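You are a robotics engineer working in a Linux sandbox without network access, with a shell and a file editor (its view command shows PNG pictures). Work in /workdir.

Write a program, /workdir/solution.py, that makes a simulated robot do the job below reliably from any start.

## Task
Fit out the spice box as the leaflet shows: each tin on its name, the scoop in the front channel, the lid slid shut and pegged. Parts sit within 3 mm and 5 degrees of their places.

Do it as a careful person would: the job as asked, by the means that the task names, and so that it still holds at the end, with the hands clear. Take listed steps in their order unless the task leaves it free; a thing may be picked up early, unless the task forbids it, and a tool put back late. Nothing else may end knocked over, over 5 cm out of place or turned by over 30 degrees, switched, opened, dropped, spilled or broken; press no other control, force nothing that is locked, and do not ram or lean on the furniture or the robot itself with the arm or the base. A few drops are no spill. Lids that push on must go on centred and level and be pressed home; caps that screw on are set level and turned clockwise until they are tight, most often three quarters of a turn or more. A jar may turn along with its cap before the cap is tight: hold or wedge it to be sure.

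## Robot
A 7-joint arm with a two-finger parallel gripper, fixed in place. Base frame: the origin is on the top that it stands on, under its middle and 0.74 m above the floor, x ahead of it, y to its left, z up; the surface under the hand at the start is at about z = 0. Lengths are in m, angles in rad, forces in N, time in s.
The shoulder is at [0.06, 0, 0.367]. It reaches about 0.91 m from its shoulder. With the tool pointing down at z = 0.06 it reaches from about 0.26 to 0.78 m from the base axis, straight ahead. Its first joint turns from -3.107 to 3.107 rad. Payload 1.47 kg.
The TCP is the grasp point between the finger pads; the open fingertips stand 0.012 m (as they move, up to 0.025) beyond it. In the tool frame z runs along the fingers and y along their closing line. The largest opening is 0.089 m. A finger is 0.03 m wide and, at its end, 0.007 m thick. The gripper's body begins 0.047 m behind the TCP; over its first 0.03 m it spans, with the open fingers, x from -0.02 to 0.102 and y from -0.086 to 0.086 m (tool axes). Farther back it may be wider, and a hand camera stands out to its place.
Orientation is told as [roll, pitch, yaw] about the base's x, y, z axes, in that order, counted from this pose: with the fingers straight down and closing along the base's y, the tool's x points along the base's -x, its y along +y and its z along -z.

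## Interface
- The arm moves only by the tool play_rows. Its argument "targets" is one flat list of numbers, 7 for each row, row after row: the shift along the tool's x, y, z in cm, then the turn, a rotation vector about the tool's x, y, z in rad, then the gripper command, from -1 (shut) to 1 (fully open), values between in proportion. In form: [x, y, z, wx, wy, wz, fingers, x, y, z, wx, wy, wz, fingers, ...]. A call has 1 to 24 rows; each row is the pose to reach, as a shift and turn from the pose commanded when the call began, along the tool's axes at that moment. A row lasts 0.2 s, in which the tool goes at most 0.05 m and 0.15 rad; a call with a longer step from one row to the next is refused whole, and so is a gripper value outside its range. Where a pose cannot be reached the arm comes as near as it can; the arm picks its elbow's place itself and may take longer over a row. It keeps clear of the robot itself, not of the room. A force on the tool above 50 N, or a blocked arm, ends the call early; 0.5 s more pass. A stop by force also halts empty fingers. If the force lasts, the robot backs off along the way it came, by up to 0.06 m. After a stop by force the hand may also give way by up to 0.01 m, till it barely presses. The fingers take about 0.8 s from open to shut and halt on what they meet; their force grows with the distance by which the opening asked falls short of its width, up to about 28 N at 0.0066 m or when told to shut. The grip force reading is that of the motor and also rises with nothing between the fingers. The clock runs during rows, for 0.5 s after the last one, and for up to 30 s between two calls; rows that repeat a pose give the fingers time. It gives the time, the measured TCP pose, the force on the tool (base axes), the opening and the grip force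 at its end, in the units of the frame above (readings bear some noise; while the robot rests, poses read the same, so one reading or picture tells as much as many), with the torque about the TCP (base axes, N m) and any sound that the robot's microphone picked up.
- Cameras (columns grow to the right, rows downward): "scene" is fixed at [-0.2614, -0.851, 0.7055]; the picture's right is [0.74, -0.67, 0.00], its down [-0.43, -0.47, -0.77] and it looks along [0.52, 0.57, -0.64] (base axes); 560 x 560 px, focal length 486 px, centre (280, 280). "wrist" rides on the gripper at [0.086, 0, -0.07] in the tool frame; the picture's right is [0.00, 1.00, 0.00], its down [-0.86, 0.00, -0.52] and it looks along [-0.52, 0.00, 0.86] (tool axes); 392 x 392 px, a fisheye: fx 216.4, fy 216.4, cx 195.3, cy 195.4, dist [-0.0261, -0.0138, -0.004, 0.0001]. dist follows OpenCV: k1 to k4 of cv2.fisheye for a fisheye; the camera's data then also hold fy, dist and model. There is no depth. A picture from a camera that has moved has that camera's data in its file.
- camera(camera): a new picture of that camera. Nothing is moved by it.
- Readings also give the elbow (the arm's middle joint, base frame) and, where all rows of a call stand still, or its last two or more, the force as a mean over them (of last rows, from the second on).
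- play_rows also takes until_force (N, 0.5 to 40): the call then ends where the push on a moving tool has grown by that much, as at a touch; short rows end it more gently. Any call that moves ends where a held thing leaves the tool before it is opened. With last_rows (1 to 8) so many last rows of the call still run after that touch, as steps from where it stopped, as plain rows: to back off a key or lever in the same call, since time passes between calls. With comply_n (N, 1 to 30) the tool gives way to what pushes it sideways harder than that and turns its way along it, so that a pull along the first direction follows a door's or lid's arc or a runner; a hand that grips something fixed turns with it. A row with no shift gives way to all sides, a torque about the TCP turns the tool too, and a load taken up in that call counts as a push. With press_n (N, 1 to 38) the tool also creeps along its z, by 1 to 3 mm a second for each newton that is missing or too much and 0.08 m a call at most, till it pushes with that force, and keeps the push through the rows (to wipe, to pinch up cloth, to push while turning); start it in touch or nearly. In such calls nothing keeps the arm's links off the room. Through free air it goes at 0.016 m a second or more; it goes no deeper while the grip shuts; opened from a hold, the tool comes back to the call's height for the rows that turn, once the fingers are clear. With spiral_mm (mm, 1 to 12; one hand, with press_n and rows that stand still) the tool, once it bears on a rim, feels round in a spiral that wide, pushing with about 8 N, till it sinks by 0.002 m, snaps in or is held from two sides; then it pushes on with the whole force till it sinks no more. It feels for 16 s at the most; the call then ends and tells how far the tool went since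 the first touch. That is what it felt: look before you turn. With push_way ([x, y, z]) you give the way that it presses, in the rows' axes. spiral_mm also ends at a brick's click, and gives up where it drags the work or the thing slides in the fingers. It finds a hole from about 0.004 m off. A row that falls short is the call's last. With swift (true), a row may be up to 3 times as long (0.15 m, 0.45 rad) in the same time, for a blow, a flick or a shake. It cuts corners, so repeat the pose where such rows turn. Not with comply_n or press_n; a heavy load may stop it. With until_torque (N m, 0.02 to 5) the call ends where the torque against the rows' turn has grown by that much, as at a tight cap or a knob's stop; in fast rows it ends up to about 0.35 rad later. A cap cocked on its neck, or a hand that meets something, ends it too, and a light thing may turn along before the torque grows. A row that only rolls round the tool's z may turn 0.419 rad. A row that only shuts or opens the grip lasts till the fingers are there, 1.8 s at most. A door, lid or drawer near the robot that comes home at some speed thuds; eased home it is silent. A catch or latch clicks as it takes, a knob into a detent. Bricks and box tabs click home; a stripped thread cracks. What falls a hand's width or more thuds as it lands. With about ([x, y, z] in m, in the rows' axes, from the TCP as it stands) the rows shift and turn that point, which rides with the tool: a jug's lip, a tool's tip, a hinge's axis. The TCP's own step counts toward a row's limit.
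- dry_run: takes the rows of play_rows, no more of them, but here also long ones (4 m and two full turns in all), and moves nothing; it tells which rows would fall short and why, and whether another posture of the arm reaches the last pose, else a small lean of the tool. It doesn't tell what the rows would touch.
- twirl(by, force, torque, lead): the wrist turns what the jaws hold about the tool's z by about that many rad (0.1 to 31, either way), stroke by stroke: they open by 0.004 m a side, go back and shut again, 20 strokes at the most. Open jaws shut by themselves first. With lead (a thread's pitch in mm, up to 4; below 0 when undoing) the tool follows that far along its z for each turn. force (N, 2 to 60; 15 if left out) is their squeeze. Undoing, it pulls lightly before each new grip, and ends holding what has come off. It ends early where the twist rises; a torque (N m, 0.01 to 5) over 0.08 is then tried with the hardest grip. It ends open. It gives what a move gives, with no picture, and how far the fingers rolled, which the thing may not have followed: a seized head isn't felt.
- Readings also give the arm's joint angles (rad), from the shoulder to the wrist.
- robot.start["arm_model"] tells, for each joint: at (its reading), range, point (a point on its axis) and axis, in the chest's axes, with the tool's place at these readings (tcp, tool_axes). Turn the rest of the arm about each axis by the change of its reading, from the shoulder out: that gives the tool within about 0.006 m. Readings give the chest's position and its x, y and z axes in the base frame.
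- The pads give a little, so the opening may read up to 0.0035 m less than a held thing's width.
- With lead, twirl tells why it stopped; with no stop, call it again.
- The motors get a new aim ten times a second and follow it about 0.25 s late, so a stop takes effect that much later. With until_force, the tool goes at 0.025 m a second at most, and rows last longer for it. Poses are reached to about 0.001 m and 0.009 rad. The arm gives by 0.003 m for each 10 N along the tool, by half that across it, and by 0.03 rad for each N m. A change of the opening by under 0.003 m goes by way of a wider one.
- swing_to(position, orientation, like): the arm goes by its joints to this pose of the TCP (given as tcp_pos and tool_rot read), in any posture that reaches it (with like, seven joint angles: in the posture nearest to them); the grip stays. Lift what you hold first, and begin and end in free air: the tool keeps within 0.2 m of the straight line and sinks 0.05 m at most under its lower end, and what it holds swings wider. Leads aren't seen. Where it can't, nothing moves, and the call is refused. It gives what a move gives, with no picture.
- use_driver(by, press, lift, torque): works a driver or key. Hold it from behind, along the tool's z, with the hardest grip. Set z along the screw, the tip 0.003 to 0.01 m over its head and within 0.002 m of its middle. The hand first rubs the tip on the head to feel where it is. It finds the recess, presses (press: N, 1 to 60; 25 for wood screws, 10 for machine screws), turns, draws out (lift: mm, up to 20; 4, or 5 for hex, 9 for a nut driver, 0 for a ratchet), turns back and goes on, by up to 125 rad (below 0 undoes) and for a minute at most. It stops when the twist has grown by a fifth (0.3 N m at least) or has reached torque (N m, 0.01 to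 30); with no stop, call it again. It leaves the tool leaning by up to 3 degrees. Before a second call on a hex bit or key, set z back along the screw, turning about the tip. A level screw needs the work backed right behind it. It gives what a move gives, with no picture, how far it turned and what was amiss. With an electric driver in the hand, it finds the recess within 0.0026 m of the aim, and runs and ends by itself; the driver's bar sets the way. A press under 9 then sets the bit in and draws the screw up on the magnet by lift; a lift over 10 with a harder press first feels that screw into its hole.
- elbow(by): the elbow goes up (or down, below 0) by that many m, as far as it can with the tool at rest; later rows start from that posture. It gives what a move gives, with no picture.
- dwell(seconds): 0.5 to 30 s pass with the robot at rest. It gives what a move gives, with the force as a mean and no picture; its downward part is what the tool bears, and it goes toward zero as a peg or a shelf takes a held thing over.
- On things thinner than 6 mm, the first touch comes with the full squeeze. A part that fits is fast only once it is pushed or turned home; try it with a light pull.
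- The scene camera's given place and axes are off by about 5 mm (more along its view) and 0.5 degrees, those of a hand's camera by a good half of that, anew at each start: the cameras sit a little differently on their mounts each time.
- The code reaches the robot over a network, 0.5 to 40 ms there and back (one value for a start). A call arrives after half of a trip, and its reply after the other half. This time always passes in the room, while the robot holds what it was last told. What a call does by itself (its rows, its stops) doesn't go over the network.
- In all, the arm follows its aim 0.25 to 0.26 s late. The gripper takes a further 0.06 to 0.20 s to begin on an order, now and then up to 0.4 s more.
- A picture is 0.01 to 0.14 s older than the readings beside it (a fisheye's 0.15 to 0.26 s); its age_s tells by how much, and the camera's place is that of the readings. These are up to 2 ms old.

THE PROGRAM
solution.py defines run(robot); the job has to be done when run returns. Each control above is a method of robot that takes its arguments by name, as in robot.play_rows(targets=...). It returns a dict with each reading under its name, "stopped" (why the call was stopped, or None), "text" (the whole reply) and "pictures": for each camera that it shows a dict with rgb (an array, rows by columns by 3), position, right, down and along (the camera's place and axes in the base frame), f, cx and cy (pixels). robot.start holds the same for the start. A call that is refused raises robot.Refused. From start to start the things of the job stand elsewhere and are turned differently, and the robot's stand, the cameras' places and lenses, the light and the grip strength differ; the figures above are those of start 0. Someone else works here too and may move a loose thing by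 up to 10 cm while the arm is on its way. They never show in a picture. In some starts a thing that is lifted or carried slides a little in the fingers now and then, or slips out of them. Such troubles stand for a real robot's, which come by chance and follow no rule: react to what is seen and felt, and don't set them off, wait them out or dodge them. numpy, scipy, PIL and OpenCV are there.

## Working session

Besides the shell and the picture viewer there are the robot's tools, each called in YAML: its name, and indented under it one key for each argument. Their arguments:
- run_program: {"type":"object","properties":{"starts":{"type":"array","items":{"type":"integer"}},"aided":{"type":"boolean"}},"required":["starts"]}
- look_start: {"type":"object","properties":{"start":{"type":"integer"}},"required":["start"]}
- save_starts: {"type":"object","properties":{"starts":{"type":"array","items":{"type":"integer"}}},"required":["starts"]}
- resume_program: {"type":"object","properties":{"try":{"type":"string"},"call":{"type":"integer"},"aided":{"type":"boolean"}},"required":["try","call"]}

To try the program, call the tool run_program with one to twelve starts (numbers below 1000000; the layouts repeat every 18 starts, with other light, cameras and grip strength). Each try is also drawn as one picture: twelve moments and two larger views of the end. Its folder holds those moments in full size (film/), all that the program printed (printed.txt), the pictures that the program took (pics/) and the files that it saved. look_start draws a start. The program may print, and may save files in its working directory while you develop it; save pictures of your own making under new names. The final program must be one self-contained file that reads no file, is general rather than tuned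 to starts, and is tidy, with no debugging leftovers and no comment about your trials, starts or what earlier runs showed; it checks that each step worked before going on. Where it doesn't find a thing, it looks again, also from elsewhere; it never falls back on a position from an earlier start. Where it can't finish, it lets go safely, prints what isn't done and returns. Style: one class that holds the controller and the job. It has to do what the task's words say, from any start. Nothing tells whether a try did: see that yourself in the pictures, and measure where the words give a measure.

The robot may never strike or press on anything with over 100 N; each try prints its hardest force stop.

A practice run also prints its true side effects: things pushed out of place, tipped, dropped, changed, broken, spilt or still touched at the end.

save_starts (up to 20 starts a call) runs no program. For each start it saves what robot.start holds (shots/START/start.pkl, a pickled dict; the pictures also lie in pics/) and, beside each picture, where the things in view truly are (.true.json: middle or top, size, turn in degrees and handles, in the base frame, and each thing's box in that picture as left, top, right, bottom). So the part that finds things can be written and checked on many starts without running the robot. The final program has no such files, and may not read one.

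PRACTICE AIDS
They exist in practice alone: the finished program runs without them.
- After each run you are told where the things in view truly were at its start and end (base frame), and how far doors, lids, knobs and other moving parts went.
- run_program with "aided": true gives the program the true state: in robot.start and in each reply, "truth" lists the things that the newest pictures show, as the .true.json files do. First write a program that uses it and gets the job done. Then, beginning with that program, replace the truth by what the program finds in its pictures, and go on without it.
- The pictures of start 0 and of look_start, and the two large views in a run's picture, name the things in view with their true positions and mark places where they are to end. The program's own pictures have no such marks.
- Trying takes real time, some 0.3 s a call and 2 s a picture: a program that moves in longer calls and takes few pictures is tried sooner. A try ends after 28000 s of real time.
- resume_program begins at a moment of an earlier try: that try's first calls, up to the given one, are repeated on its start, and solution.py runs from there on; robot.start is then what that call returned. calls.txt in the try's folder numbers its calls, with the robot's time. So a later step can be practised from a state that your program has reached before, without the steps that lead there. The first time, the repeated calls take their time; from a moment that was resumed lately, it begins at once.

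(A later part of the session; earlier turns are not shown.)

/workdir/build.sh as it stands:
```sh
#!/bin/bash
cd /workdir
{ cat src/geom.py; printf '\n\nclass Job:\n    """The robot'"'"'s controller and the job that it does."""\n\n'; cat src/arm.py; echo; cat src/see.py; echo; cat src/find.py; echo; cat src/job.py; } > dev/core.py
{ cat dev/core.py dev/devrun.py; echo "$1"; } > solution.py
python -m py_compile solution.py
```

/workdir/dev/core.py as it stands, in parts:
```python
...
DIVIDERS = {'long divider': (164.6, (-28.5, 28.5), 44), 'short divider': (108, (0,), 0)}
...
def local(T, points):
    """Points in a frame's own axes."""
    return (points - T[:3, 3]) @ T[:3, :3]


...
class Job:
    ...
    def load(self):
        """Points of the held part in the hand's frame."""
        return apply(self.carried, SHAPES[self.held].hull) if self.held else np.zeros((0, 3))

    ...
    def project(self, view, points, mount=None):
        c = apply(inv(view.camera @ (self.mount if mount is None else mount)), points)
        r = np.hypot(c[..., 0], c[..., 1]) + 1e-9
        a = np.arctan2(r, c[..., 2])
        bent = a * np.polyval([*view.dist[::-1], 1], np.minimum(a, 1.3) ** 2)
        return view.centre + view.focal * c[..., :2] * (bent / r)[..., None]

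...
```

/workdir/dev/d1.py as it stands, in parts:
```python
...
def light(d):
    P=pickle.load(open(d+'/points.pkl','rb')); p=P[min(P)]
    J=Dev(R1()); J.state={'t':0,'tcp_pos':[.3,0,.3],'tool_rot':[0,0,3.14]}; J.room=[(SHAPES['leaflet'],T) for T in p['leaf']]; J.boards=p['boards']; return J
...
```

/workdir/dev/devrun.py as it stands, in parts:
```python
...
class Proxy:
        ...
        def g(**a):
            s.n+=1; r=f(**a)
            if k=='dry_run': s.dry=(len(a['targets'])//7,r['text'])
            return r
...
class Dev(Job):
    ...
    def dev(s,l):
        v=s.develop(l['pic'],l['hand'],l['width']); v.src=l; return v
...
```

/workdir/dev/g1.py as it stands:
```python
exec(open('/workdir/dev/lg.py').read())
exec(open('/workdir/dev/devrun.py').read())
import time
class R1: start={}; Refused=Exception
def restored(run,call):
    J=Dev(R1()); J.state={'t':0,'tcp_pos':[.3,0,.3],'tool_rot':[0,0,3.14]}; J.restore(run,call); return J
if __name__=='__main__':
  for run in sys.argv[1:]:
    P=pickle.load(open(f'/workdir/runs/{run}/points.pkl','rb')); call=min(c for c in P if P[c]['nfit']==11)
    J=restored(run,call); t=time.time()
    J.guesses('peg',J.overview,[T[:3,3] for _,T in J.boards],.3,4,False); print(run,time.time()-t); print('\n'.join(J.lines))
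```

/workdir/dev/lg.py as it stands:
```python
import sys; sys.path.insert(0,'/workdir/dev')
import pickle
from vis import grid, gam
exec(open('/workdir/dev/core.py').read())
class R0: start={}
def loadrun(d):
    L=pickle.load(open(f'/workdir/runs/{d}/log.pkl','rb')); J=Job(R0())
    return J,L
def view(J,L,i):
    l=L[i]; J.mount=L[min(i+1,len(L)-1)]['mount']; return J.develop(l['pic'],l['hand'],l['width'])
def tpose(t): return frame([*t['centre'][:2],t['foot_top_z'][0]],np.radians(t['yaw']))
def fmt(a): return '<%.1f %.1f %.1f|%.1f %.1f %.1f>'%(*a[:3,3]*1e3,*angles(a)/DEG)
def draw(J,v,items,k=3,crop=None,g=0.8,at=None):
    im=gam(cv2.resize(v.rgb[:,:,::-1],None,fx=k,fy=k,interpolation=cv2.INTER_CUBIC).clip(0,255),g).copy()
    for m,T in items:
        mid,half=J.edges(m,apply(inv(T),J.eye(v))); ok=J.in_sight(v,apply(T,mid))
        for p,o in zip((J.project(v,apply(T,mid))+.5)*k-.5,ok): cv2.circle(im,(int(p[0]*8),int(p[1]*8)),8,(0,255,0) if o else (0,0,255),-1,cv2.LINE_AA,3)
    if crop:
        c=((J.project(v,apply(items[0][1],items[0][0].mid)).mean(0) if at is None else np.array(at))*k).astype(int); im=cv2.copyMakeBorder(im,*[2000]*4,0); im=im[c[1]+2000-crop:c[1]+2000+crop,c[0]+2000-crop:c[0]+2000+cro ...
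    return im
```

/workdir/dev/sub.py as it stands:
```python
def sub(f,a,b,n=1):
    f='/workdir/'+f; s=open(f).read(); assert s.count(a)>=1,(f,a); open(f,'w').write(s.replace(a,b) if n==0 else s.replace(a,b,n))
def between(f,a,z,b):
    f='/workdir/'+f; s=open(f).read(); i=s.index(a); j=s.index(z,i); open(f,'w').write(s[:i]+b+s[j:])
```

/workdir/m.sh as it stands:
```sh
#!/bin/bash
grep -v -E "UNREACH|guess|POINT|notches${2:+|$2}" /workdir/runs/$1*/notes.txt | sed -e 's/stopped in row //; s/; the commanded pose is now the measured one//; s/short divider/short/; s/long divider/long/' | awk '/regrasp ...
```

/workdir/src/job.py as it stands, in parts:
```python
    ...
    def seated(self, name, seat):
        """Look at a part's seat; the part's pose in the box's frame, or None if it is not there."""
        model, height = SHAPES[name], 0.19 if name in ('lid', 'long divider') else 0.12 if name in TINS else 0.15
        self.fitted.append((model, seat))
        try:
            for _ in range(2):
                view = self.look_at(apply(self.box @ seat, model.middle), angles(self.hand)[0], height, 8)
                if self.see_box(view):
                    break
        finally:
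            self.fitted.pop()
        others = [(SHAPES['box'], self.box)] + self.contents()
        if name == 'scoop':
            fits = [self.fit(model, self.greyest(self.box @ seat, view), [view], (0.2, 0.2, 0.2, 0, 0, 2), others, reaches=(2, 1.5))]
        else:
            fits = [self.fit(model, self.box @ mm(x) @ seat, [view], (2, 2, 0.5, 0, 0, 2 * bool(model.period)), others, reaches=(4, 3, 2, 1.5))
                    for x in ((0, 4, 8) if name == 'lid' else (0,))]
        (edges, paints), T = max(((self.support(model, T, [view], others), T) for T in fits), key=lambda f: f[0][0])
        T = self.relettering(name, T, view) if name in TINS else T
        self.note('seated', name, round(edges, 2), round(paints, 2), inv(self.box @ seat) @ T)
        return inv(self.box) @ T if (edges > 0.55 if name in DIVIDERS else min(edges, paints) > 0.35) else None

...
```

run_program:
  starts: [54,55,58,59,61,63,64,66]
  aided: true

```text
start 54: the program ran to its end; ended at 1681 s after 1100 calls; force stops 0; side effects: none; picture: runs/043_start54/film.png
truly, at the start (base frame, m): spice box middle [0.28, -0.307, 0.035], turned -90.0 degrees; long divider middle [0.301, -0.572, 0.032], turned -90.0 degrees; short divider middle [0.361, -0.502, 0.032], turned -90.0 degrees; short divider middle [0.36, -0.642, 0.032], turned -90.0 degrees; turmeric tin middle [0.25, -0.016, 0.033], turned -70.0 degrees; chilli tin middle [0.341, -0.092, 0.033], turned -88.0 degrees; cumin tin middle [0.244, 0.066, 0.033], turned -79.0 degrees; kokum tin middle [0.335, -0.01, 0.033], turned -97.0 degrees; salt tin middle [0.248, -0.112, 0.033], turned -107.0 degrees; coriander tin middle [0.329, 0.072, 0.033], turned -106.0 degrees; spice scoop middle [0.165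, -0.022, 0.022], turned -86.0 degrees; sliding lid middle [0.164, -0.547, 0.024], turned -90.0 degrees; lid peg middle [0.155, -0.681, 0.029], turned -90.0 degrees; divider board middle [0.236, -0.572, 0.016], turned -90.0 degrees
truly, at the end (base frame, m): spice box middle [0.281, -0.308, 0.035], turned -90.0 degrees; long divider middle [0.298, -0.304, 0.032], turned -90.0 degrees; short divider middle [0.298, -0.332, 0.032], turned 0.0 degrees; short divider middle [0.298, -0.275, 0.032], turned 0.0 degrees; turmeric tin middle [0.327, -0.248, 0.033], turned -91.0 degrees; chilli tin middle [0.326, -0.304, 0.033], turned -89.0 degrees; cumin tin middle [0.327, -0.362, 0.033], turned -88.0 degrees; kokum tin middle [0.268, -0.247, 0.033], turned -89.0 degrees; salt tin middle [0.269, -0.305, 0.033], turned -91.0 degrees; coriander tin middle [0.329, 0.072, 0.033], turned -106.0 degrees; spice scoop middle [0.165, -0.022, 0.022], turned -86.0 degrees; sliding lid middle [0.164, -0.547, 0.024], turned -90.0 degrees; lid peg middle [0.155, -0.681, 0.029], turned -90.0 degrees; divider board middle [0.236, -0.572, 0.016], turned -90.0 degrees; tin board middle [0.26, -0.015, 0.008], turned -86.0 degrees; spice box leaflet middle [0.566, -0.187, 0.133], turned -94.0 degrees
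Mishap: the kokum slipped out of the fingers.
Mishap: the salt slipped out of the fingers.
Mishap: the salt is not in its place.
Mishap: the salt is not in its place.
Mishap: the salt is not in its place.
Mishap: the salt is not in its place.
Mishap: the salt is not in its place.
Mishap: the salt is not in its place.
Mishap: the salt is not in its place.
Not done: salt, coriander, scoop, lid, peg.
fitted 7

start 55: the program ran to its end; ended at 2683 s after 1486 calls; force stops 0; side effects: none; picture: runs/043_start55/film.png
truly, at the start (base frame, m): spice box middle [0.296, 0.128, 0.035], turned -90.0 degrees; long divider middle [0.353, -0.13, 0.032], turned -93.0 degrees; short divider middle [0.417, -0.063, 0.032], turned -93.0 degrees; short divider middle [0.409, -0.203, 0.032], turned -93.0 degrees; turmeric tin middle [0.297, 0.386, 0.033], turned -72.0 degrees; chilli tin middle [0.385, 0.308, 0.033], turned -90.0 degrees; cumin tin middle [0.293, 0.468, 0.033], turned -81.0 degrees; kokum tin middle [0.381, 0.377, 0.033], turned -120.0 degrees; salt tin middle [0.3, 0.304, 0.033], turned -63.0 degrees; coriander tin middle [0.378, 0.471, 0.033], turned -108.0 degrees; spice scoop middle [0.212, 0.383, 0.022], turned -88.0 degrees; sliding lid middle [0.217, -0.099, 0.024], turned -93.0 degrees; lid peg middle [0.269, -0.336, 0.018], turned -102.0 degrees; divider board middle [0.288, -0.127, 0.016], turned -93.0 degrees
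truly, at the end (base frame, m): spice box middle [0.296, 0.128, 0.035], turned -90.0 degrees; long divider middle [0.314, 0.132, 0.032], turned 90.0 degrees; short divider middle [0.313, 0.104, 0.032], turned 0.0 degrees; short divider middle [0.314, 0.161, 0.032], turned 0.0 degrees; turmeric tin middle [0.341, 0.19, 0.033], turned -90.0 degrees; chilli tin middle [0.342, 0.133, 0.033], turned -89.0 degrees; cumin tin middle [0.342, 0.075, 0.033], turned -90.0 degrees; kokum tin middle [0.284, 0.189, 0.033], turned -90.0 degrees; salt tin middle [0.285, 0.132, 0.033], turned -90.0 degrees; coriander tin middle [0.282, 0.072, 0.033], turned -90.0 degrees; spice scoop middle [0.212, 0.383, 0.022], turned -88.0 degrees; sliding lid middle [0.217, -0.099, 0.024], turned -93.0 degrees; lid peg middle [0.269, -0.336, 0.018], turned -102.0 degrees; divider board middle [0.288, -0.127, 0.016], turned -93.0 degrees; spice box leaflet middle [0.582, 0.225, 0.133], turned -92.0 degrees; tin board middle [0.307, 0.387, 0.008], turned -88.0 degrees
Mishap: the chilli slipped out of the fingers.
Mishap: the coriander slipped out of the fingers.
Mishap: the hand did not get to [0.326 0.089 0.097]: None.
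Mishap: the arm did not get to [0.298 0.016 0.24 ]: it fell short.
Mishap: the hand did not get to [0.295 0.093 0.103]: None.
Mishap: the coriander could not be turned the right way up.
Mishap: the hand did not get to [0.292 0.093 0.103]: None.
fitted 8

start 58: the program ran to its end; ended at 2544 s after 1250 calls; force stops 0; side effects: none; picture: runs/043_start58/film.png
truly, at the start (base frame, m): spice box middle [0.287, 0.159, 0.035], turned -85.0 degrees; long divider middle [0.404, -0.099, 0.032], turned -89.0 degrees; short divider middle [0.463, -0.028, 0.032], turned -89.0 degrees; short divider middle [0.465, -0.168, 0.032], turned -89.0 degrees; turmeric tin middle [0.338, 0.449, 0.033], turned 160.0 degrees; chilli tin middle [0.392, 0.349, 0.033], turned -103.0 degrees; cumin tin middle [0.353, 0.522, 0.033], turned -30.0 degrees; kokum tin middle [0.421, 0.42, 0.033], turned -179.0 degrees; salt tin middle [0.296, 0.369, 0.033], turned -156.0 degrees; coriander tin middle [0.424, 0.51, 0.033], turned -121.0 degrees; spice scoop middle [0.241, 0.462, 0.022], turned -101.0 degrees; sliding lid middle [0.267, -0.078, 0.024], turned -89.0 degrees; lid peg middle [0.252, -0.263, 0.018], turned 81.0 degrees; tin board middle [0.334, 0.444, 0.008], turned -101.0 degrees; spice box leaflet middle [0.6, 0.276, 0.133], turned -91.0 degrees
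truly, at the end (base frame, m): spice box middle [0.287, 0.16, 0.035], turned -85.0 degrees; long divider middle [0.304, 0.165, 0.032], turned 95.0 degrees; short divider middle [0.301, 0.193, 0.032], turned 5.0 degrees; short divider middle [0.306, 0.136, 0.032], turned 5.0 degrees; turmeric tin middle [0.326, 0.225, 0.033], turned -85.0 degrees; chilli tin middle [0.332, 0.168, 0.033], turned -84.0 degrees; cumin tin middle [0.336, 0.111, 0.033], turned -86.0 degrees; kokum tin middle [0.275, 0.221, 0.041], turned -61.0 degrees; salt tin middle [0.296, 0.369, 0.033], turned -156.0 degrees; coriander tin middle [0.424, 0.51, 0.033], turned -121.0 degrees; spice scoop middle [0.241, 0.462, 0.022], turned -101.0 degrees; sliding lid middle [0.266, -0.078, 0.024], turned -89.0 degrees; lid peg middle [0.252, -0.263, 0.018], turned 81.0 degrees; tin board middle [0.334, 0.444, 0.008], turned -101.0 degrees; spice box leaflet middle [0.6, 0.276, 0.133], turned -91.0 degrees; divider board middle [0.339, -0.1, 0.016], turned -89.0 degrees
Mishap: the kokum slipped out of the fingers.
Mishap: the kokum could not be turned the right way up.
Mishap: the kokum could not be turned the right way up.
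fitted 6

start 59: the program ran to its end; ended at 2731 s after 1449 calls; force stops 0; side effects: none; picture: runs/043_start59/film.png
truly, at the start (base frame, m): spice box middle [0.274, 0.172, 0.035], turned -96.0 degrees; long divider middle [0.354, -0.086, 0.032], turned -90.0 degrees; short divider middle [0.415, -0.016, 0.032], turned -90.0 degrees; short divider middle [0.414, -0.156, 0.032], turned -90.0 degrees; turmeric tin middle [0.279, 0.457, 0.033], turned -57.0 degrees; chilli tin middle [0.384, 0.403, 0.033], turned -75.0 degrees; cumin tin middle [0.255, 0.536, 0.033], turned -66.0 degrees; kokum tin middle [0.36, 0.481, 0.033], turned -84.0 degrees; salt tin middle [0.303, 0.379, 0.033], turned -48.0 degrees; coriander tin middle [0.337, 0.56, 0.033], turned -93.0 degrees; spice scoop middle [0.212, 0.445, 0.021], turned 93.0 degrees; sliding lid middle [0.217, -0.061, 0.024], turned -90.0 degrees; lid peg middle [0.222, -0.281, 0.018], turned -67.0 degrees; spice box leaflet middle [0.566, 0.298, 0.133], turned -91.0 degrees; divider board middle [0.289, -0.085, 0.016], turned -90.0 degrees; tin board middle [0.289, 0.46, 0.008], turned -73.0 degrees
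truly, at the end (base frame, m): spice box middle [0.274, 0.173, 0.035], turned -96.0 degrees; long divider middle [0.292, 0.175, 0.032], turned 84.0 degrees; short divider middle [0.294, 0.203, 0.032], turned -6.0 degrees; short divider middle [0.288, 0.147, 0.032], turned -6.0 degrees; turmeric tin middle [0.271, 0.235, 0.033], turned -1.0 degrees; chilli tin middle [0.384, 0.403, 0.033], turned -75.0 degrees; cumin tin middle [0.255, 0.536, 0.033], turned -66.0 degrees; kokum tin middle [0.36, 0.481, 0.033], turned -84.0 degrees; salt tin middle [0.303, 0.379, 0.033], turned -48.0 degrees; coriander tin middle [0.337, 0.56, 0.033], turned -93.0 degrees; spice scoop middle [0.212, 0.445, 0.021], turned 93.0 degrees; sliding lid middle [0.216, -0.061, 0.024], turned -90.0 degrees; lid peg middle [0.222, -0.281, 0.018], turned -67.0 degrees; tin board middle [0.289, 0.46, 0.008], turned -73.0 degrees; divider board middle [0.288, -0.085, 0.016], turned -90.0 degrees; spice box leaflet middle [0.566, 0.298, 0.133], turned -91.0 degrees
Mishap: the turmeric slipped out of the fingers.
Mishap: the turmeric could not be turned the right way up.
Mishap: the turmeric could not be turned the right way up.
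Mishap: the turmeric could not be turned the right way up.
fitted 3

start 61: the program ran to its end; ended at 3609 s after 2574 calls; force stops 0; side effects: none; picture: runs/043_start61/film.png
truly, at the start (base frame, m): spice box middle [0.247, 0.242, 0.035], turned -91.0 degrees; long divider middle [0.355, -0.052, 0.032], turned -91.0 degrees; short divider middle [0.416, 0.018, 0.032], turned -91.0 degrees; short divider middle [0.414, -0.122, 0.032], turned -91.0 degrees; turmeric tin middle [0.281, 0.518, 0.033], turned -58.0 degrees; chilli tin middle [0.385, 0.463, 0.033], turned -76.0 degrees; cumin tin middle [0.258, 0.597, 0.033], turned -67.0 degrees; kokum tin middle [0.363, 0.541, 0.033], turned -85.0 degrees; salt tin middle [0.304, 0.439, 0.033], turned -49.0 degrees; coriander tin middle [0.34, 0.62, 0.033], turned -94.0 degrees; spice scoop middle [0.199, 0.495, 0.022], turned -74.0 degrees; sliding lid middle [0.218, -0.026, 0.024], turned -91.0 degrees; lid peg middle [0.226, -0.178, 0.017], turned 120.0 degrees; spice box leaflet middle [0.579, 0.309, 0.133], turned -89.0 degrees; divider board middle [0.29, -0.051, 0.016], turned -91.0 degrees; tin board middle [0.291, 0.521, 0.008], turned -74.0 degrees
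truly, at the end (base frame, m): spice box middle [0.248, 0.242, 0.035], turned -91.0 degrees; sliding lid middle [0.249, 0.24, 0.072], turned -91.0 degrees; lid peg middle [0.16, -0.26, 0.007], turned -171.0 degrees; divider board middle [0.29, -0.05, 0.016], turned -91.0 degrees
Mishap: the turmeric slipped out of the fingers.
Mishap: the chilli slipped out of the fingers.
Mishap: the salt slipped out of the fingers.
Mishap: the hand did not get to [0.237 0.188 0.095]: stopped in row 1: the arm was blocked (arm near the robot's body); the commanded pose is now the measured one.
Mishap: the arm did not get to [ 0.226 -0.017  0.076]: stopped in row 1: the arm was blocked (arm near the robot's body); the commanded pose is now the measured one.
Mishap: the lid slipped out of the fingers.
Mishap: the fingers met something on their way to the peg.
Mishap: the peg could not be turned the right way up.
Mishap: the peg could not be turned the right way up.
Mishap: the peg could not be turned the right way up.
Mishap: the peg could not be turned the right way up.
Mishap: the peg could not be turned the right way up.
Mishap: the fingers did not close on the peg.
fitted 11

start 63: the program ran to its end; ended at 1096 s after 817 calls; force stops 0; side effects: none; picture: runs/043_start63/film.png
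truly, at the start (base frame, m): spice box middle [0.313, 0.196, 0.035], turned -88.0 degrees; long divider middle [0.41, -0.097, 0.032], turned -90.0 degrees; short divider middle [0.47, -0.028, 0.032], turned -90.0 degrees; short divider middle [0.47, -0.168, 0.032], turned -90.0 degrees; turmeric tin middle [0.309, 0.484, 0.033], turned -69.0 degrees; chilli tin middle [0.4, 0.41, 0.033], turned -87.0 degrees; cumin tin middle [0.302, 0.566, 0.033], turned -78.0 degrees; kokum tin middle [0.394, 0.491, 0.033], turned -96.0 degrees; salt tin middle [0.299, 0.412, 0.033], turned -1.0 degrees; coriander tin middle [0.387, 0.573, 0.033], turned -105.0 degrees; spice scoop middle [0.224, 0.477, 0.022], turned -85.0 degrees; sliding lid middle [0.29, -0.054, 0.024], turned 97.0 degrees; lid peg middle [0.265, -0.207, 0.029], turned -90.0 degrees; spice box leaflet middle [0.606, 0.334, 0.133], turned -95.0 degrees; divider board middle [0.345, -0.097, 0.016], turned -90.0 degrees
truly, at the end (base frame, m): spice box middle [0.313, 0.196, 0.035], turned -88.0 degrees; sliding lid middle [0.313, 0.193, 0.072], turned -88.0 degrees; lid peg middle [0.315, 0.109, 0.061], turned 81.0 degrees; divider board middle [0.345, -0.097, 0.016], turned -90.0 degrees; spice box leaflet middle [0.606, 0.334, 0.133], turned -95.0 degrees; tin board middle [0.319, 0.485, 0.008], turned -85.0 degrees
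Mishap: the salt slipped out of the fingers.
Mishap: the coriander slipped out of the fingers.
Mishap: the lid slipped out of the fingers.
The spice box is fitted out, shut and pegged.
fitted 12

start 64: the program ran to its end; ended at 2560 s after 1229 calls; force stops 0; side effects: none; picture: runs/043_start64/film.png
truly, at the start (base frame, m): spice box middle [0.307, -0.151, 0.035], turned -93.0 degrees; long divider middle [0.399, -0.431, 0.032], turned -93.0 degrees; short divider middle [0.462, -0.364, 0.032], turned -93.0 degrees; short divider middle [0.455, -0.504, 0.032], turned -93.0 degrees; turmeric tin middle [0.317, 0.102, 0.033], turned -74.0 degrees; chilli tin middle [0.401, 0.019, 0.033], turned -92.0 degrees; cumin tin middle [0.318, 0.184, 0.033], turned -83.0 degrees; kokum tin middle [0.402, 0.101, 0.033], turned -101.0 degrees; salt tin middle [0.316, 0.02, 0.033], turned -65.0 degrees; coriander tin middle [0.403, 0.183, 0.033], turned -110.0 degrees; spice scoop middle [0.232, 0.102, 0.022], turned -90.0 degrees; sliding lid middle [0.263, -0.4, 0.024], turned -93.0 degrees; lid peg middle [0.247, -0.612, 0.018], turned 150.0 degrees; divider board middle [0.334, -0.427, 0.016], turned -93.0 degrees; spice box leaflet middle [0.612, -0.026, 0.133], turned -87.0 degrees
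truly, at the end (base frame, m): spice box middle [0.308, -0.151, 0.035], turned -93.0 degrees; long divider middle [0.325, -0.149, 0.032], turned -94.0 degrees; short divider middle [0.327, -0.121, 0.032], turned -3.0 degrees; short divider middle [0.323, -0.178, 0.032], turned -3.0 degrees; turmeric tin middle [0.357, -0.094, 0.033], turned -93.0 degrees; chilli tin middle [0.353, -0.151, 0.033], turned -92.0 degrees; cumin tin middle [0.354, -0.21, 0.041], turned -101.0 degrees; kokum tin middle [0.402, 0.101, 0.033], turned -101.0 degrees; salt tin middle [0.316, 0.02, 0.033], turned -65.0 degrees; coriander tin middle [0.403, 0.183, 0.033], turned -110.0 degrees; spice scoop middle [0.232, 0.102, 0.022], turned -90.0 degrees; sliding lid middle [0.264, -0.4, 0.024], turned -93.0 degrees; divider board middle [0.335, -0.428, 0.016], turned -93.0 degrees; tin board middle [0.327, 0.101, 0.008], turned -90.0 degrees; spice box leaflet middle [0.612, -0.026, 0.133], turned -87.0 degrees
Mishap: the turmeric slipped out of the fingers.
Mishap: the cumin slipped out of the fingers.
Mishap: the cumin could not be turned the right way up.
fitted 5

start 66: the program ran to its end; ended at 1162 s after 798 calls; force stops 0; side effects: none; picture: runs/043_start66/film.png
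truly, at the start (base frame, m): spice box middle [0.284, 0.235, 0.035], turned -63.0 degrees; long divider middle [0.406, -0.047, 0.032], turned -90.0 degrees; short divider middle [0.466, 0.023, 0.032], turned -90.0 degrees; short divider middle [0.466, -0.117, 0.032], turned -90.0 degrees; turmeric tin middle [0.348, 0.536, 0.033], turned -140.0 degrees; chilli tin middle [0.421, 0.457, 0.033], turned -91.0 degrees; cumin tin middle [0.333, 0.619, 0.033], turned -82.0 degrees; kokum tin middle [0.433, 0.54, 0.033], turned -154.0 degrees; salt tin middle [0.336, 0.455, 0.033], turned -64.0 degrees; coriander tin middle [0.418, 0.621, 0.033], turned -109.0 degrees; spice scoop middle [0.238, 0.542, 0.021], turned -123.0 degrees; sliding lid middle [0.269, -0.023, 0.024], turned -90.0 degrees; lid peg middle [0.261, -0.233, 0.018], turned -142.0 degrees; divider board middle [0.341, -0.047, 0.016], turned -90.0 degrees; spice box leaflet middle [0.597, 0.418, 0.133], turned -89.0 degrees
truly, at the end (base frame, m): spice box middle [0.284, 0.235, 0.035], turned -63.0 degrees; sliding lid middle [0.286, 0.233, 0.072], turned -63.0 degrees; lid peg middle [0.324, 0.157, 0.061], turned 0.0 degrees; divider board middle [0.341, -0.047, 0.016], turned -90.0 degrees; spice box leaflet middle [0.597, 0.418, 0.133], turned -89.0 degrees; tin board middle [0.345, 0.537, 0.008], turned -89.0 degrees
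Mishap: the short divider slipped out of the fingers.
Mishap: the kokum slipped out of the fingers.
Mishap: the peg slipped out of the fingers.
The spice box is fitted out, shut and pegged.
fitted 12
```

```bash
cd /workdir; f(){ echo "== $1"; ./m.sh 043_$1 "spot|near|truth|hold" | awk -v p="$2" '$0~p{on=1} on' | head -$3 | cut -c1-135; }; f start54 "DROP salt" 14; f start59 "DROP turmeric" 14; f start58 "DROP kokum" 12; f start64 "DROP cumin" 10
```

```text
== start54
 686 c497 v53 DROP salt <254.1 -278.3 166.1|87.8 -0.1 -0.1>
 688 c499 v53 TROUBLE the salt slipped out of the fingers
 709 c519 v58 inspect salt 0.4 <272.0 -306.5 9.9|-26.8 1.6 0.0>
 732 c529 v61 inspect salt 0.59 <272.6 -306.8 10.0|0.0 0.0 0.0>
 732 c529 v61 FOUND [-0.6 -0.2  0.1] tilt 0/0 inbox [-1. -9. 33.]
 732 c529 v61 regrasp 1.2 <0.0 0.0 62.0|180.0 0.0 0.0> 0.014 0.026 #1
 770 c537 v61 grip salt 0.0136 <-0.2 0.1 0.0|0.1 0.1 0.3> False
 774 c542 v61 park 0.0 0.3 <120.0 -340.0 0.0|-80.0 0.0 0.0> <120.0 -340.2 62.0|100.0 0.1 -0.0>
 787 c546 v61 laid <120.5 -340.1 -0.2|-79.7 -0.1 0.2>
 808 c565 v65 FOUND [-0.8  0.2  0.1] tilt 0/0 inbox [  32. -161.   23.]
 808 c566 v65 take salt 0.0 <120.8 -340.2 59.5|-169.0 0.0 0.0>
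 834 c585 v66 grip salt 0.014 <0.2 0.1 0.4|0.2 -0.1 -0.3> False
 853 c597 v67 down salt <-1.4 -0.8 1.1|0.0 0.1 0.1>
 864 c609 v68 seated salt 0.79 0.21 <1.1 -0.4 0.4|0.5 0.0 0.0>
== start59
 324 c218 v26 DROP turmeric <268.8 226.5 170.2|-94.4 -0.1 -0.3>
 327 c220 v26 TROUBLE the turmeric slipped out of the fingers
 349 c239 v31 FOUND [ 0.8 -0.5  0.6] tilt 90/90 inbox [-62. -11.  34.]
 376 c248 v31 hook <276.5 187.2 75.8|-80.0 -15.0 0.0> <276.2 186.8 75.0|-80.2 -14.7 -0.1>
 396 c264 v35 inspect turmeric 0.49 <267.8 211.4 33.0|89.5 89.7 -0.0>
 416 c273 v38 FOUND [ 0.8 -0.4  0.6] tilt 90/90 inbox [-61. -10.  34.]
 447 c284 v38 hook <276.6 187.1 75.8|-80.0 -15.0 0.0> <277.7 186.6 74.1|-79.7 -14.9 -0.2>
 466 c300 v42 inspect turmeric 0.42 <259.7 234.4 50.0|160.0 41.1 -180.0>
 486 c309 v45 FOUND [ 0.9 -0.4  0.6] tilt 90/90 inbox [-61. -10.  34.]
 518 c320 v45 hook <276.5 187.1 75.8|-80.0 -15.0 0.0> <276.2 186.7 75.8|-79.7 -15.1 0.1>
 537 c336 v49 inspect turmeric 0.46 <263.3 234.2 49.3|140.1 30.4 180.0>
 560 c346 v52 FOUND [ 0.8 -0.5  0.6] tilt 90/90 inbox [-61. -10.  34.]
 586 c354 v52 hook <276.5 187.2 75.8|-80.0 -15.0 0.0> <276.1 187.3 75.8|-79.9 -15.0 0.0>
 606 c369 v56 inspect turmeric 0.41 <267.0 234.5 55.7|75.7 0.0 180.0>
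== start58
 531 c374 v39 DROP kokum <259.5 213.6 170.6|-71.3 0.0 -0.1>
 534 c376 v39 TROUBLE the kokum slipped out of the fingers
 554 c393 v44 inspect kokum 0.52 <258.3 215.8 25.1|16.0 48.0 0.0>
 554 c393 v44 FOUND [ 0.3 -0.4  0.7] tilt 47/48 inbox [-60.  -5.  41.]
 600 c406 v44 hook <286.9 199.2 82.3|-60.0 -30.0 0.0> <287.1 199.4 82.9|-60.0 -29.5 0.2> q [ 0.6  0.3  0.4  2.6 -0.9  0.7 -0.3]
 621 c423 v48 inspect kokum 0.5 <259.0 216.2 26.2|16.9 46.1 0.0>
 621 c423 v48 FOUND [ 0.3 -1.  -1. ] tilt 47/46 inbox [-60.  -5.  41.]
 663 c433 v48 hook <290.7 193.3 82.5|-60.0 -15.0 0.0> <290.0 193.8 82.3|-60.0 -15.1 0.1>
 685 c450 v52 inspect kokum 0.52 <259.5 216.3 26.1|17.2 45.4 0.0>
 685 c450 v52 FOUND [-0.  -1.1 -1.1] tilt 47/45 inbox [-60.  -6.  41.]
 725 c458 v52 hook <291.0 193.3 82.5|-60.0 -15.0 0.0> <290.3 193.5 82.7|-59.9 -15.3 0.0>
 746 c474 v56 inspect kokum 0.5 <259.1 215.3 25.6|20.6 44.7 0.0>
== start64
 484 c328 v40 DROP cumin <340.4 -198.1 171.2|171.8 0.2 0.0>
 486 c330 v40 TROUBLE the cumin slipped out of the fingers
 505 c347 v45 inspect cumin 0.39 <345.5 -207.0 24.2|-2.5 36.6 0.0>
 528 c356 v48 inspect cumin 0.35 <344.0 -204.3 9.5|-8.9 27.3 0.0>
 551 c365 v51 inspect cumin 0.35 <327.5 -205.0 31.0|-4.3 65.2 0.0>
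 551 c365 v51 FOUND [-4.1 -0.5 -1.5] tilt 45/37 inbox [54. 49. 41.]
 598 c378 v51 hook <329.3 -182.5 80.9|140.0 0.0 0.0> <329.0 -182.4 81.3|140.4 0.0 -0.4>
 615 c393 v55 inspect cumin 0.5 <339.1 -207.9 26.0|-4.1 44.5 0.0>
 635 c402 v58 inspect cumin 0.34 <327.9 -202.6 33.1|-10.8 67.1 0.0>
 657 c412 v61 inspect cumin 0.48 <339.6 -207.9 25.7|-4.7 46.6 0.0>
```

```bash
cd /workdir && python - <<'EOF'
exec(open('/workdir/dev/d1.py').read().split("if __name__=='__main__':\n for d")[0])
ims=[]
for d,i,n in (('043_start54',68,'salt'),('043_start59',29,'turmeric'),('043_start58',42,'kokum'),('043_start64',43,'cumin')):
    d='/workdir/runs/'+d; L=pickle.load(open(d+'/log.pkl','rb')); J=light(d); J.mount=L[i]['mount']; v=J.dev(L[i])
    t=[t for t in L[i]['truth'] if n in t['name']][0]
    ims.append(draw(J,v,[],k=3,crop=160,at=J.project(v,np.array(t['centre'])),g=0.7))
cv2.imwrite('/workdir/v/a.png',np.hstack(ims))
EOF
```

```text
(no output)
```

View /workdir/v/a.png

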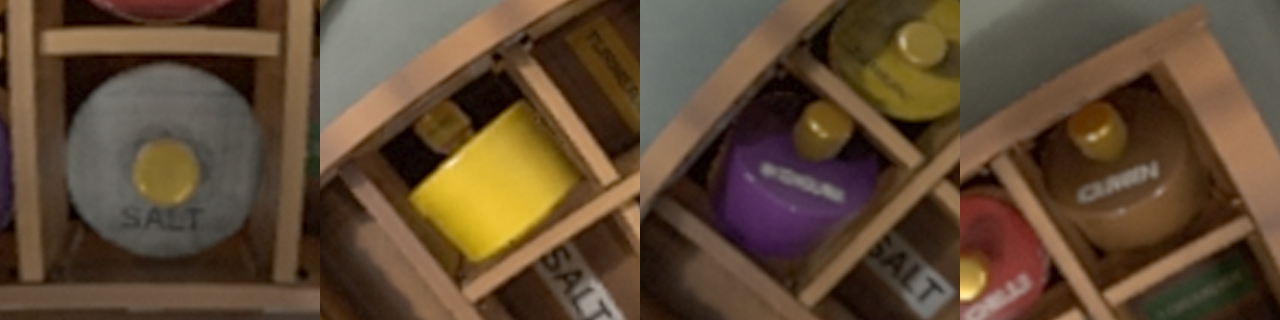

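```bash
cd /workdir && cat > dev/s9.py <<'EOF'
exec(open('/workdir/dev/lg.py').read())
import glob,re
for d in sorted(glob.glob('/workdir/runs/03[189]_*')+glob.glob('/workdir/runs/04[2-9]_*')+glob.glob('/workdir/runs/0[5-9]*')):
    try: N=open(d+'/notes.txt').read().split('\n'); P=pickle.load(open(d+'/points.pkl','rb'))
    except Exception: continue
    for k,l in enumerate(N):
        m=re.search(r'c(\d+) .*TROUBLE the (.*) slipped',l)
        if m and not any('DROP' in x for x in N[k-4:k]):
            p=P[int(m.group(1))]; g=[x for x in N[:k] if ' grip ' in x][-1]
            print(d[-11:],m.group(2)[:6],'dt',int(l.split()[0])-int(g.split()[0]),'inbox',np.round(local(p['box'],p['last_seen'])[:2]*1e3).astype(int),'from %d'%(np.linalg.norm((p['emptied'][-1]-p['last_seen'])[:2])*1e3))
EOF
python dev/s9.py | paste - -
```

```text
/031_start2 short  dt 2 inbox [-252   71] from 0	038_start42 long d dt 23 inbox [ -62 -233] from 587
038_start48 long d dt 5 inbox [274 -14] from 32	038_start48 long d dt 40 inbox [ -60 -127] from 107
038_start49 peg dt 2 inbox [369 -99] from 0	038_start49 peg dt 2 inbox [372 -97] from 0
038_start50 long d dt 12 inbox [-4 17] from 312	039_start10 short  dt 6 inbox [ 224 -121] from 191
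039_start43 long d dt 6 inbox [ -79 -153] from 83	039_start43 long d dt 17 inbox [-72  -9] from 234
042_start42 peg dt 9 inbox [221  16] from 186	042_start48 long d dt 8 inbox [171  -1] from 136
042_start48 cumin dt 4 inbox [-321  217] from 0	042_start50 short  dt 9 inbox [125  37] from 268
042_start50 short  dt 11 inbox [151  24] from 52	042_start56 cumin dt 5 inbox [ 207 -239] from 73
042_start67 cumin dt 4 inbox [-358   12] from 0	042_start71 scoop dt 7 inbox [-54 -94] from 234
043_start66 short  dt 4 inbox [395   3] from 1	043_start66 peg dt 13 inbox [86 -7] from 391
```

```bash
cd /workdir && python - <<'EOF'
exec(open('/workdir/dev/sub.py').read())
sub('src/job.py',"if (edges > 0.55 if name in DIVIDERS else min(edges, paints) > 0.35) else None","if edges > 0.55 and (name in DIVIDERS or paints > 0.1) or name not in DIVIDERS and min(edges, paints) > 0.35 else None")
EOF
./build.sh; f(){ echo "== $1"; ./m.sh 043_$1 "spot|near|truth|hold|inspect|laid|park" | awk -v p="$2" '$0~p{on=1} on' | head -$3 | cut -c1-175; }; f start55 "DROP coriander" 9;  f start61 "DROP salt" 7; f start61 "met something on their way to the peg" 10;  grep -B5 "met something on their way to the peg" runs/043_start61/notes.txt | cut -c1-150
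```

```text
== start55
 742 c505 v56 DROP coriander <265.9 86.7 169.2|-119.3 -0.2 -0.3>
 745 c507 v56 TROUBLE the coriander slipped out of the fingers
 767 c525 v61 FOUND [ 0.6 -0.9 -0.4] tilt 90/90 inbox [57. -8. 33.]
 805 c541 v61 hook <300.4 96.4 81.8|60.0 -15.0 0.0> <300.8 96.8 82.4|59.7 -15.1 -0.2>
 822 c553 v62 unwound [ 0.48 -0.5   0.02  2.42  0.01  1.23 -0.01]
 834 c563 v65 FOUND [ 0.4 -1.7 -0.4] tilt 90/90 inbox [58. -9. 33.]
 878 c584 v65 hook <299.7 96.2 81.8|60.0 -15.0 0.0> <298.9 96.3 81.7|60.1 -15.0 -0.5>
 901 c601 v69 FOUND [ 0.5 -1.6 -0.4] tilt 90/90 inbox [58. -9. 33.]
 946 c619 v69 hook <299.5 96.2 81.8|60.0 -15.0 0.0> <299.9 96.0 81.1|59.8 -15.0 -0.3>
== start61
 675 c471 v57 DROP salt <261.8 294.1 161.4|-78.0 0.4 0.4>
 678 c473 v57 TROUBLE the salt slipped out of the fingers
 698 c492 v62 FOUND [-0.5 -1.  -0.6] tilt 23/21 inbox [-60.  21.  83.]
 698 c493 v62 take salt 0.1 <270.5 290.7 117.7|-167.8 4.7 -20.8>
 730 c507 v63 grip salt 0.0139 <-0.1 0.1 0.2|0.0 0.4 0.0> False q [-1.2 -0.2  2.2  2.7  1.5  0.3 -0.7]
 749 c520 v64 down salt <-0.1 -0.3 0.5|0.1 0.2 -0.1>
 756 c527 v65 seated salt 0.9 0.8 <-0.1 -0.1 0.1|0.0 0.0 0.0>
== start61
1416 c1024 v114 TROUBLE the fingers met something on their way to the peg
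1444 c1044 v119 FOUND [-1.3 -0.8  0.1] tilt 90/90 inbox [422. -18.  17.]
1444 c1044 v119 regrasp 1.9 <-17.3 0.0 18.0|90.0 0.0 -90.0> 0.036 0.048 #1
1464 c1054 v119 grip peg 0.036 <-1.0 -0.7 1.2|0.3 -0.1 0.1> True
1508 c1082 v123 FOUND [-0.7 -1.2  0.1] tilt 90/90 inbox [505. -82.   7.]
1508 c1082 v123 regrasp 0.4 <-18.0 0.0 30.0|0.0 -90.0 0.0> 0.014 0.026 #1
1525 c1092 v123 grip peg 0.0139 <-0.6 0.2 0.5|0.3 0.0 -0.1> True
1562 c1118 v127 FOUND [-1.6 -1.3  0.1] tilt 90/90 inbox [506. -83.   7.]
1562 c1123 v127 regrasp 0.4 <-18.0 0.0 30.0|0.0 -90.0 0.0> 0.014 0.026 #1
1581 c1134 v127 grip peg 0.0136 <-0.2 0.2 1.4|-0.2 0.5 0.1> True
1404 c1015 v113 spot peg 0.66 <234.1 -178.3 10.0|0.0 0.0 0.0>
1404 c1015 v113 FOUND [ -8.1   0.3 -10.6] tilt 90/0 inbox [421. -18.  17.]
1404 c1015 v113 near block <209.5 -158.5 10.0|-0.3 0.0 0.0>
1404 c1016 v113 take peg 0.3 <234.1 -178.3 58.0|60.0 0.0 0.0>
1408 c1020 v114 spot peg 0.38 <234.1 -180.1 0.0|0.0 0.0 0.0>
1416 c1024 v114 TROUBLE the fingers met something on their way to the peg
```

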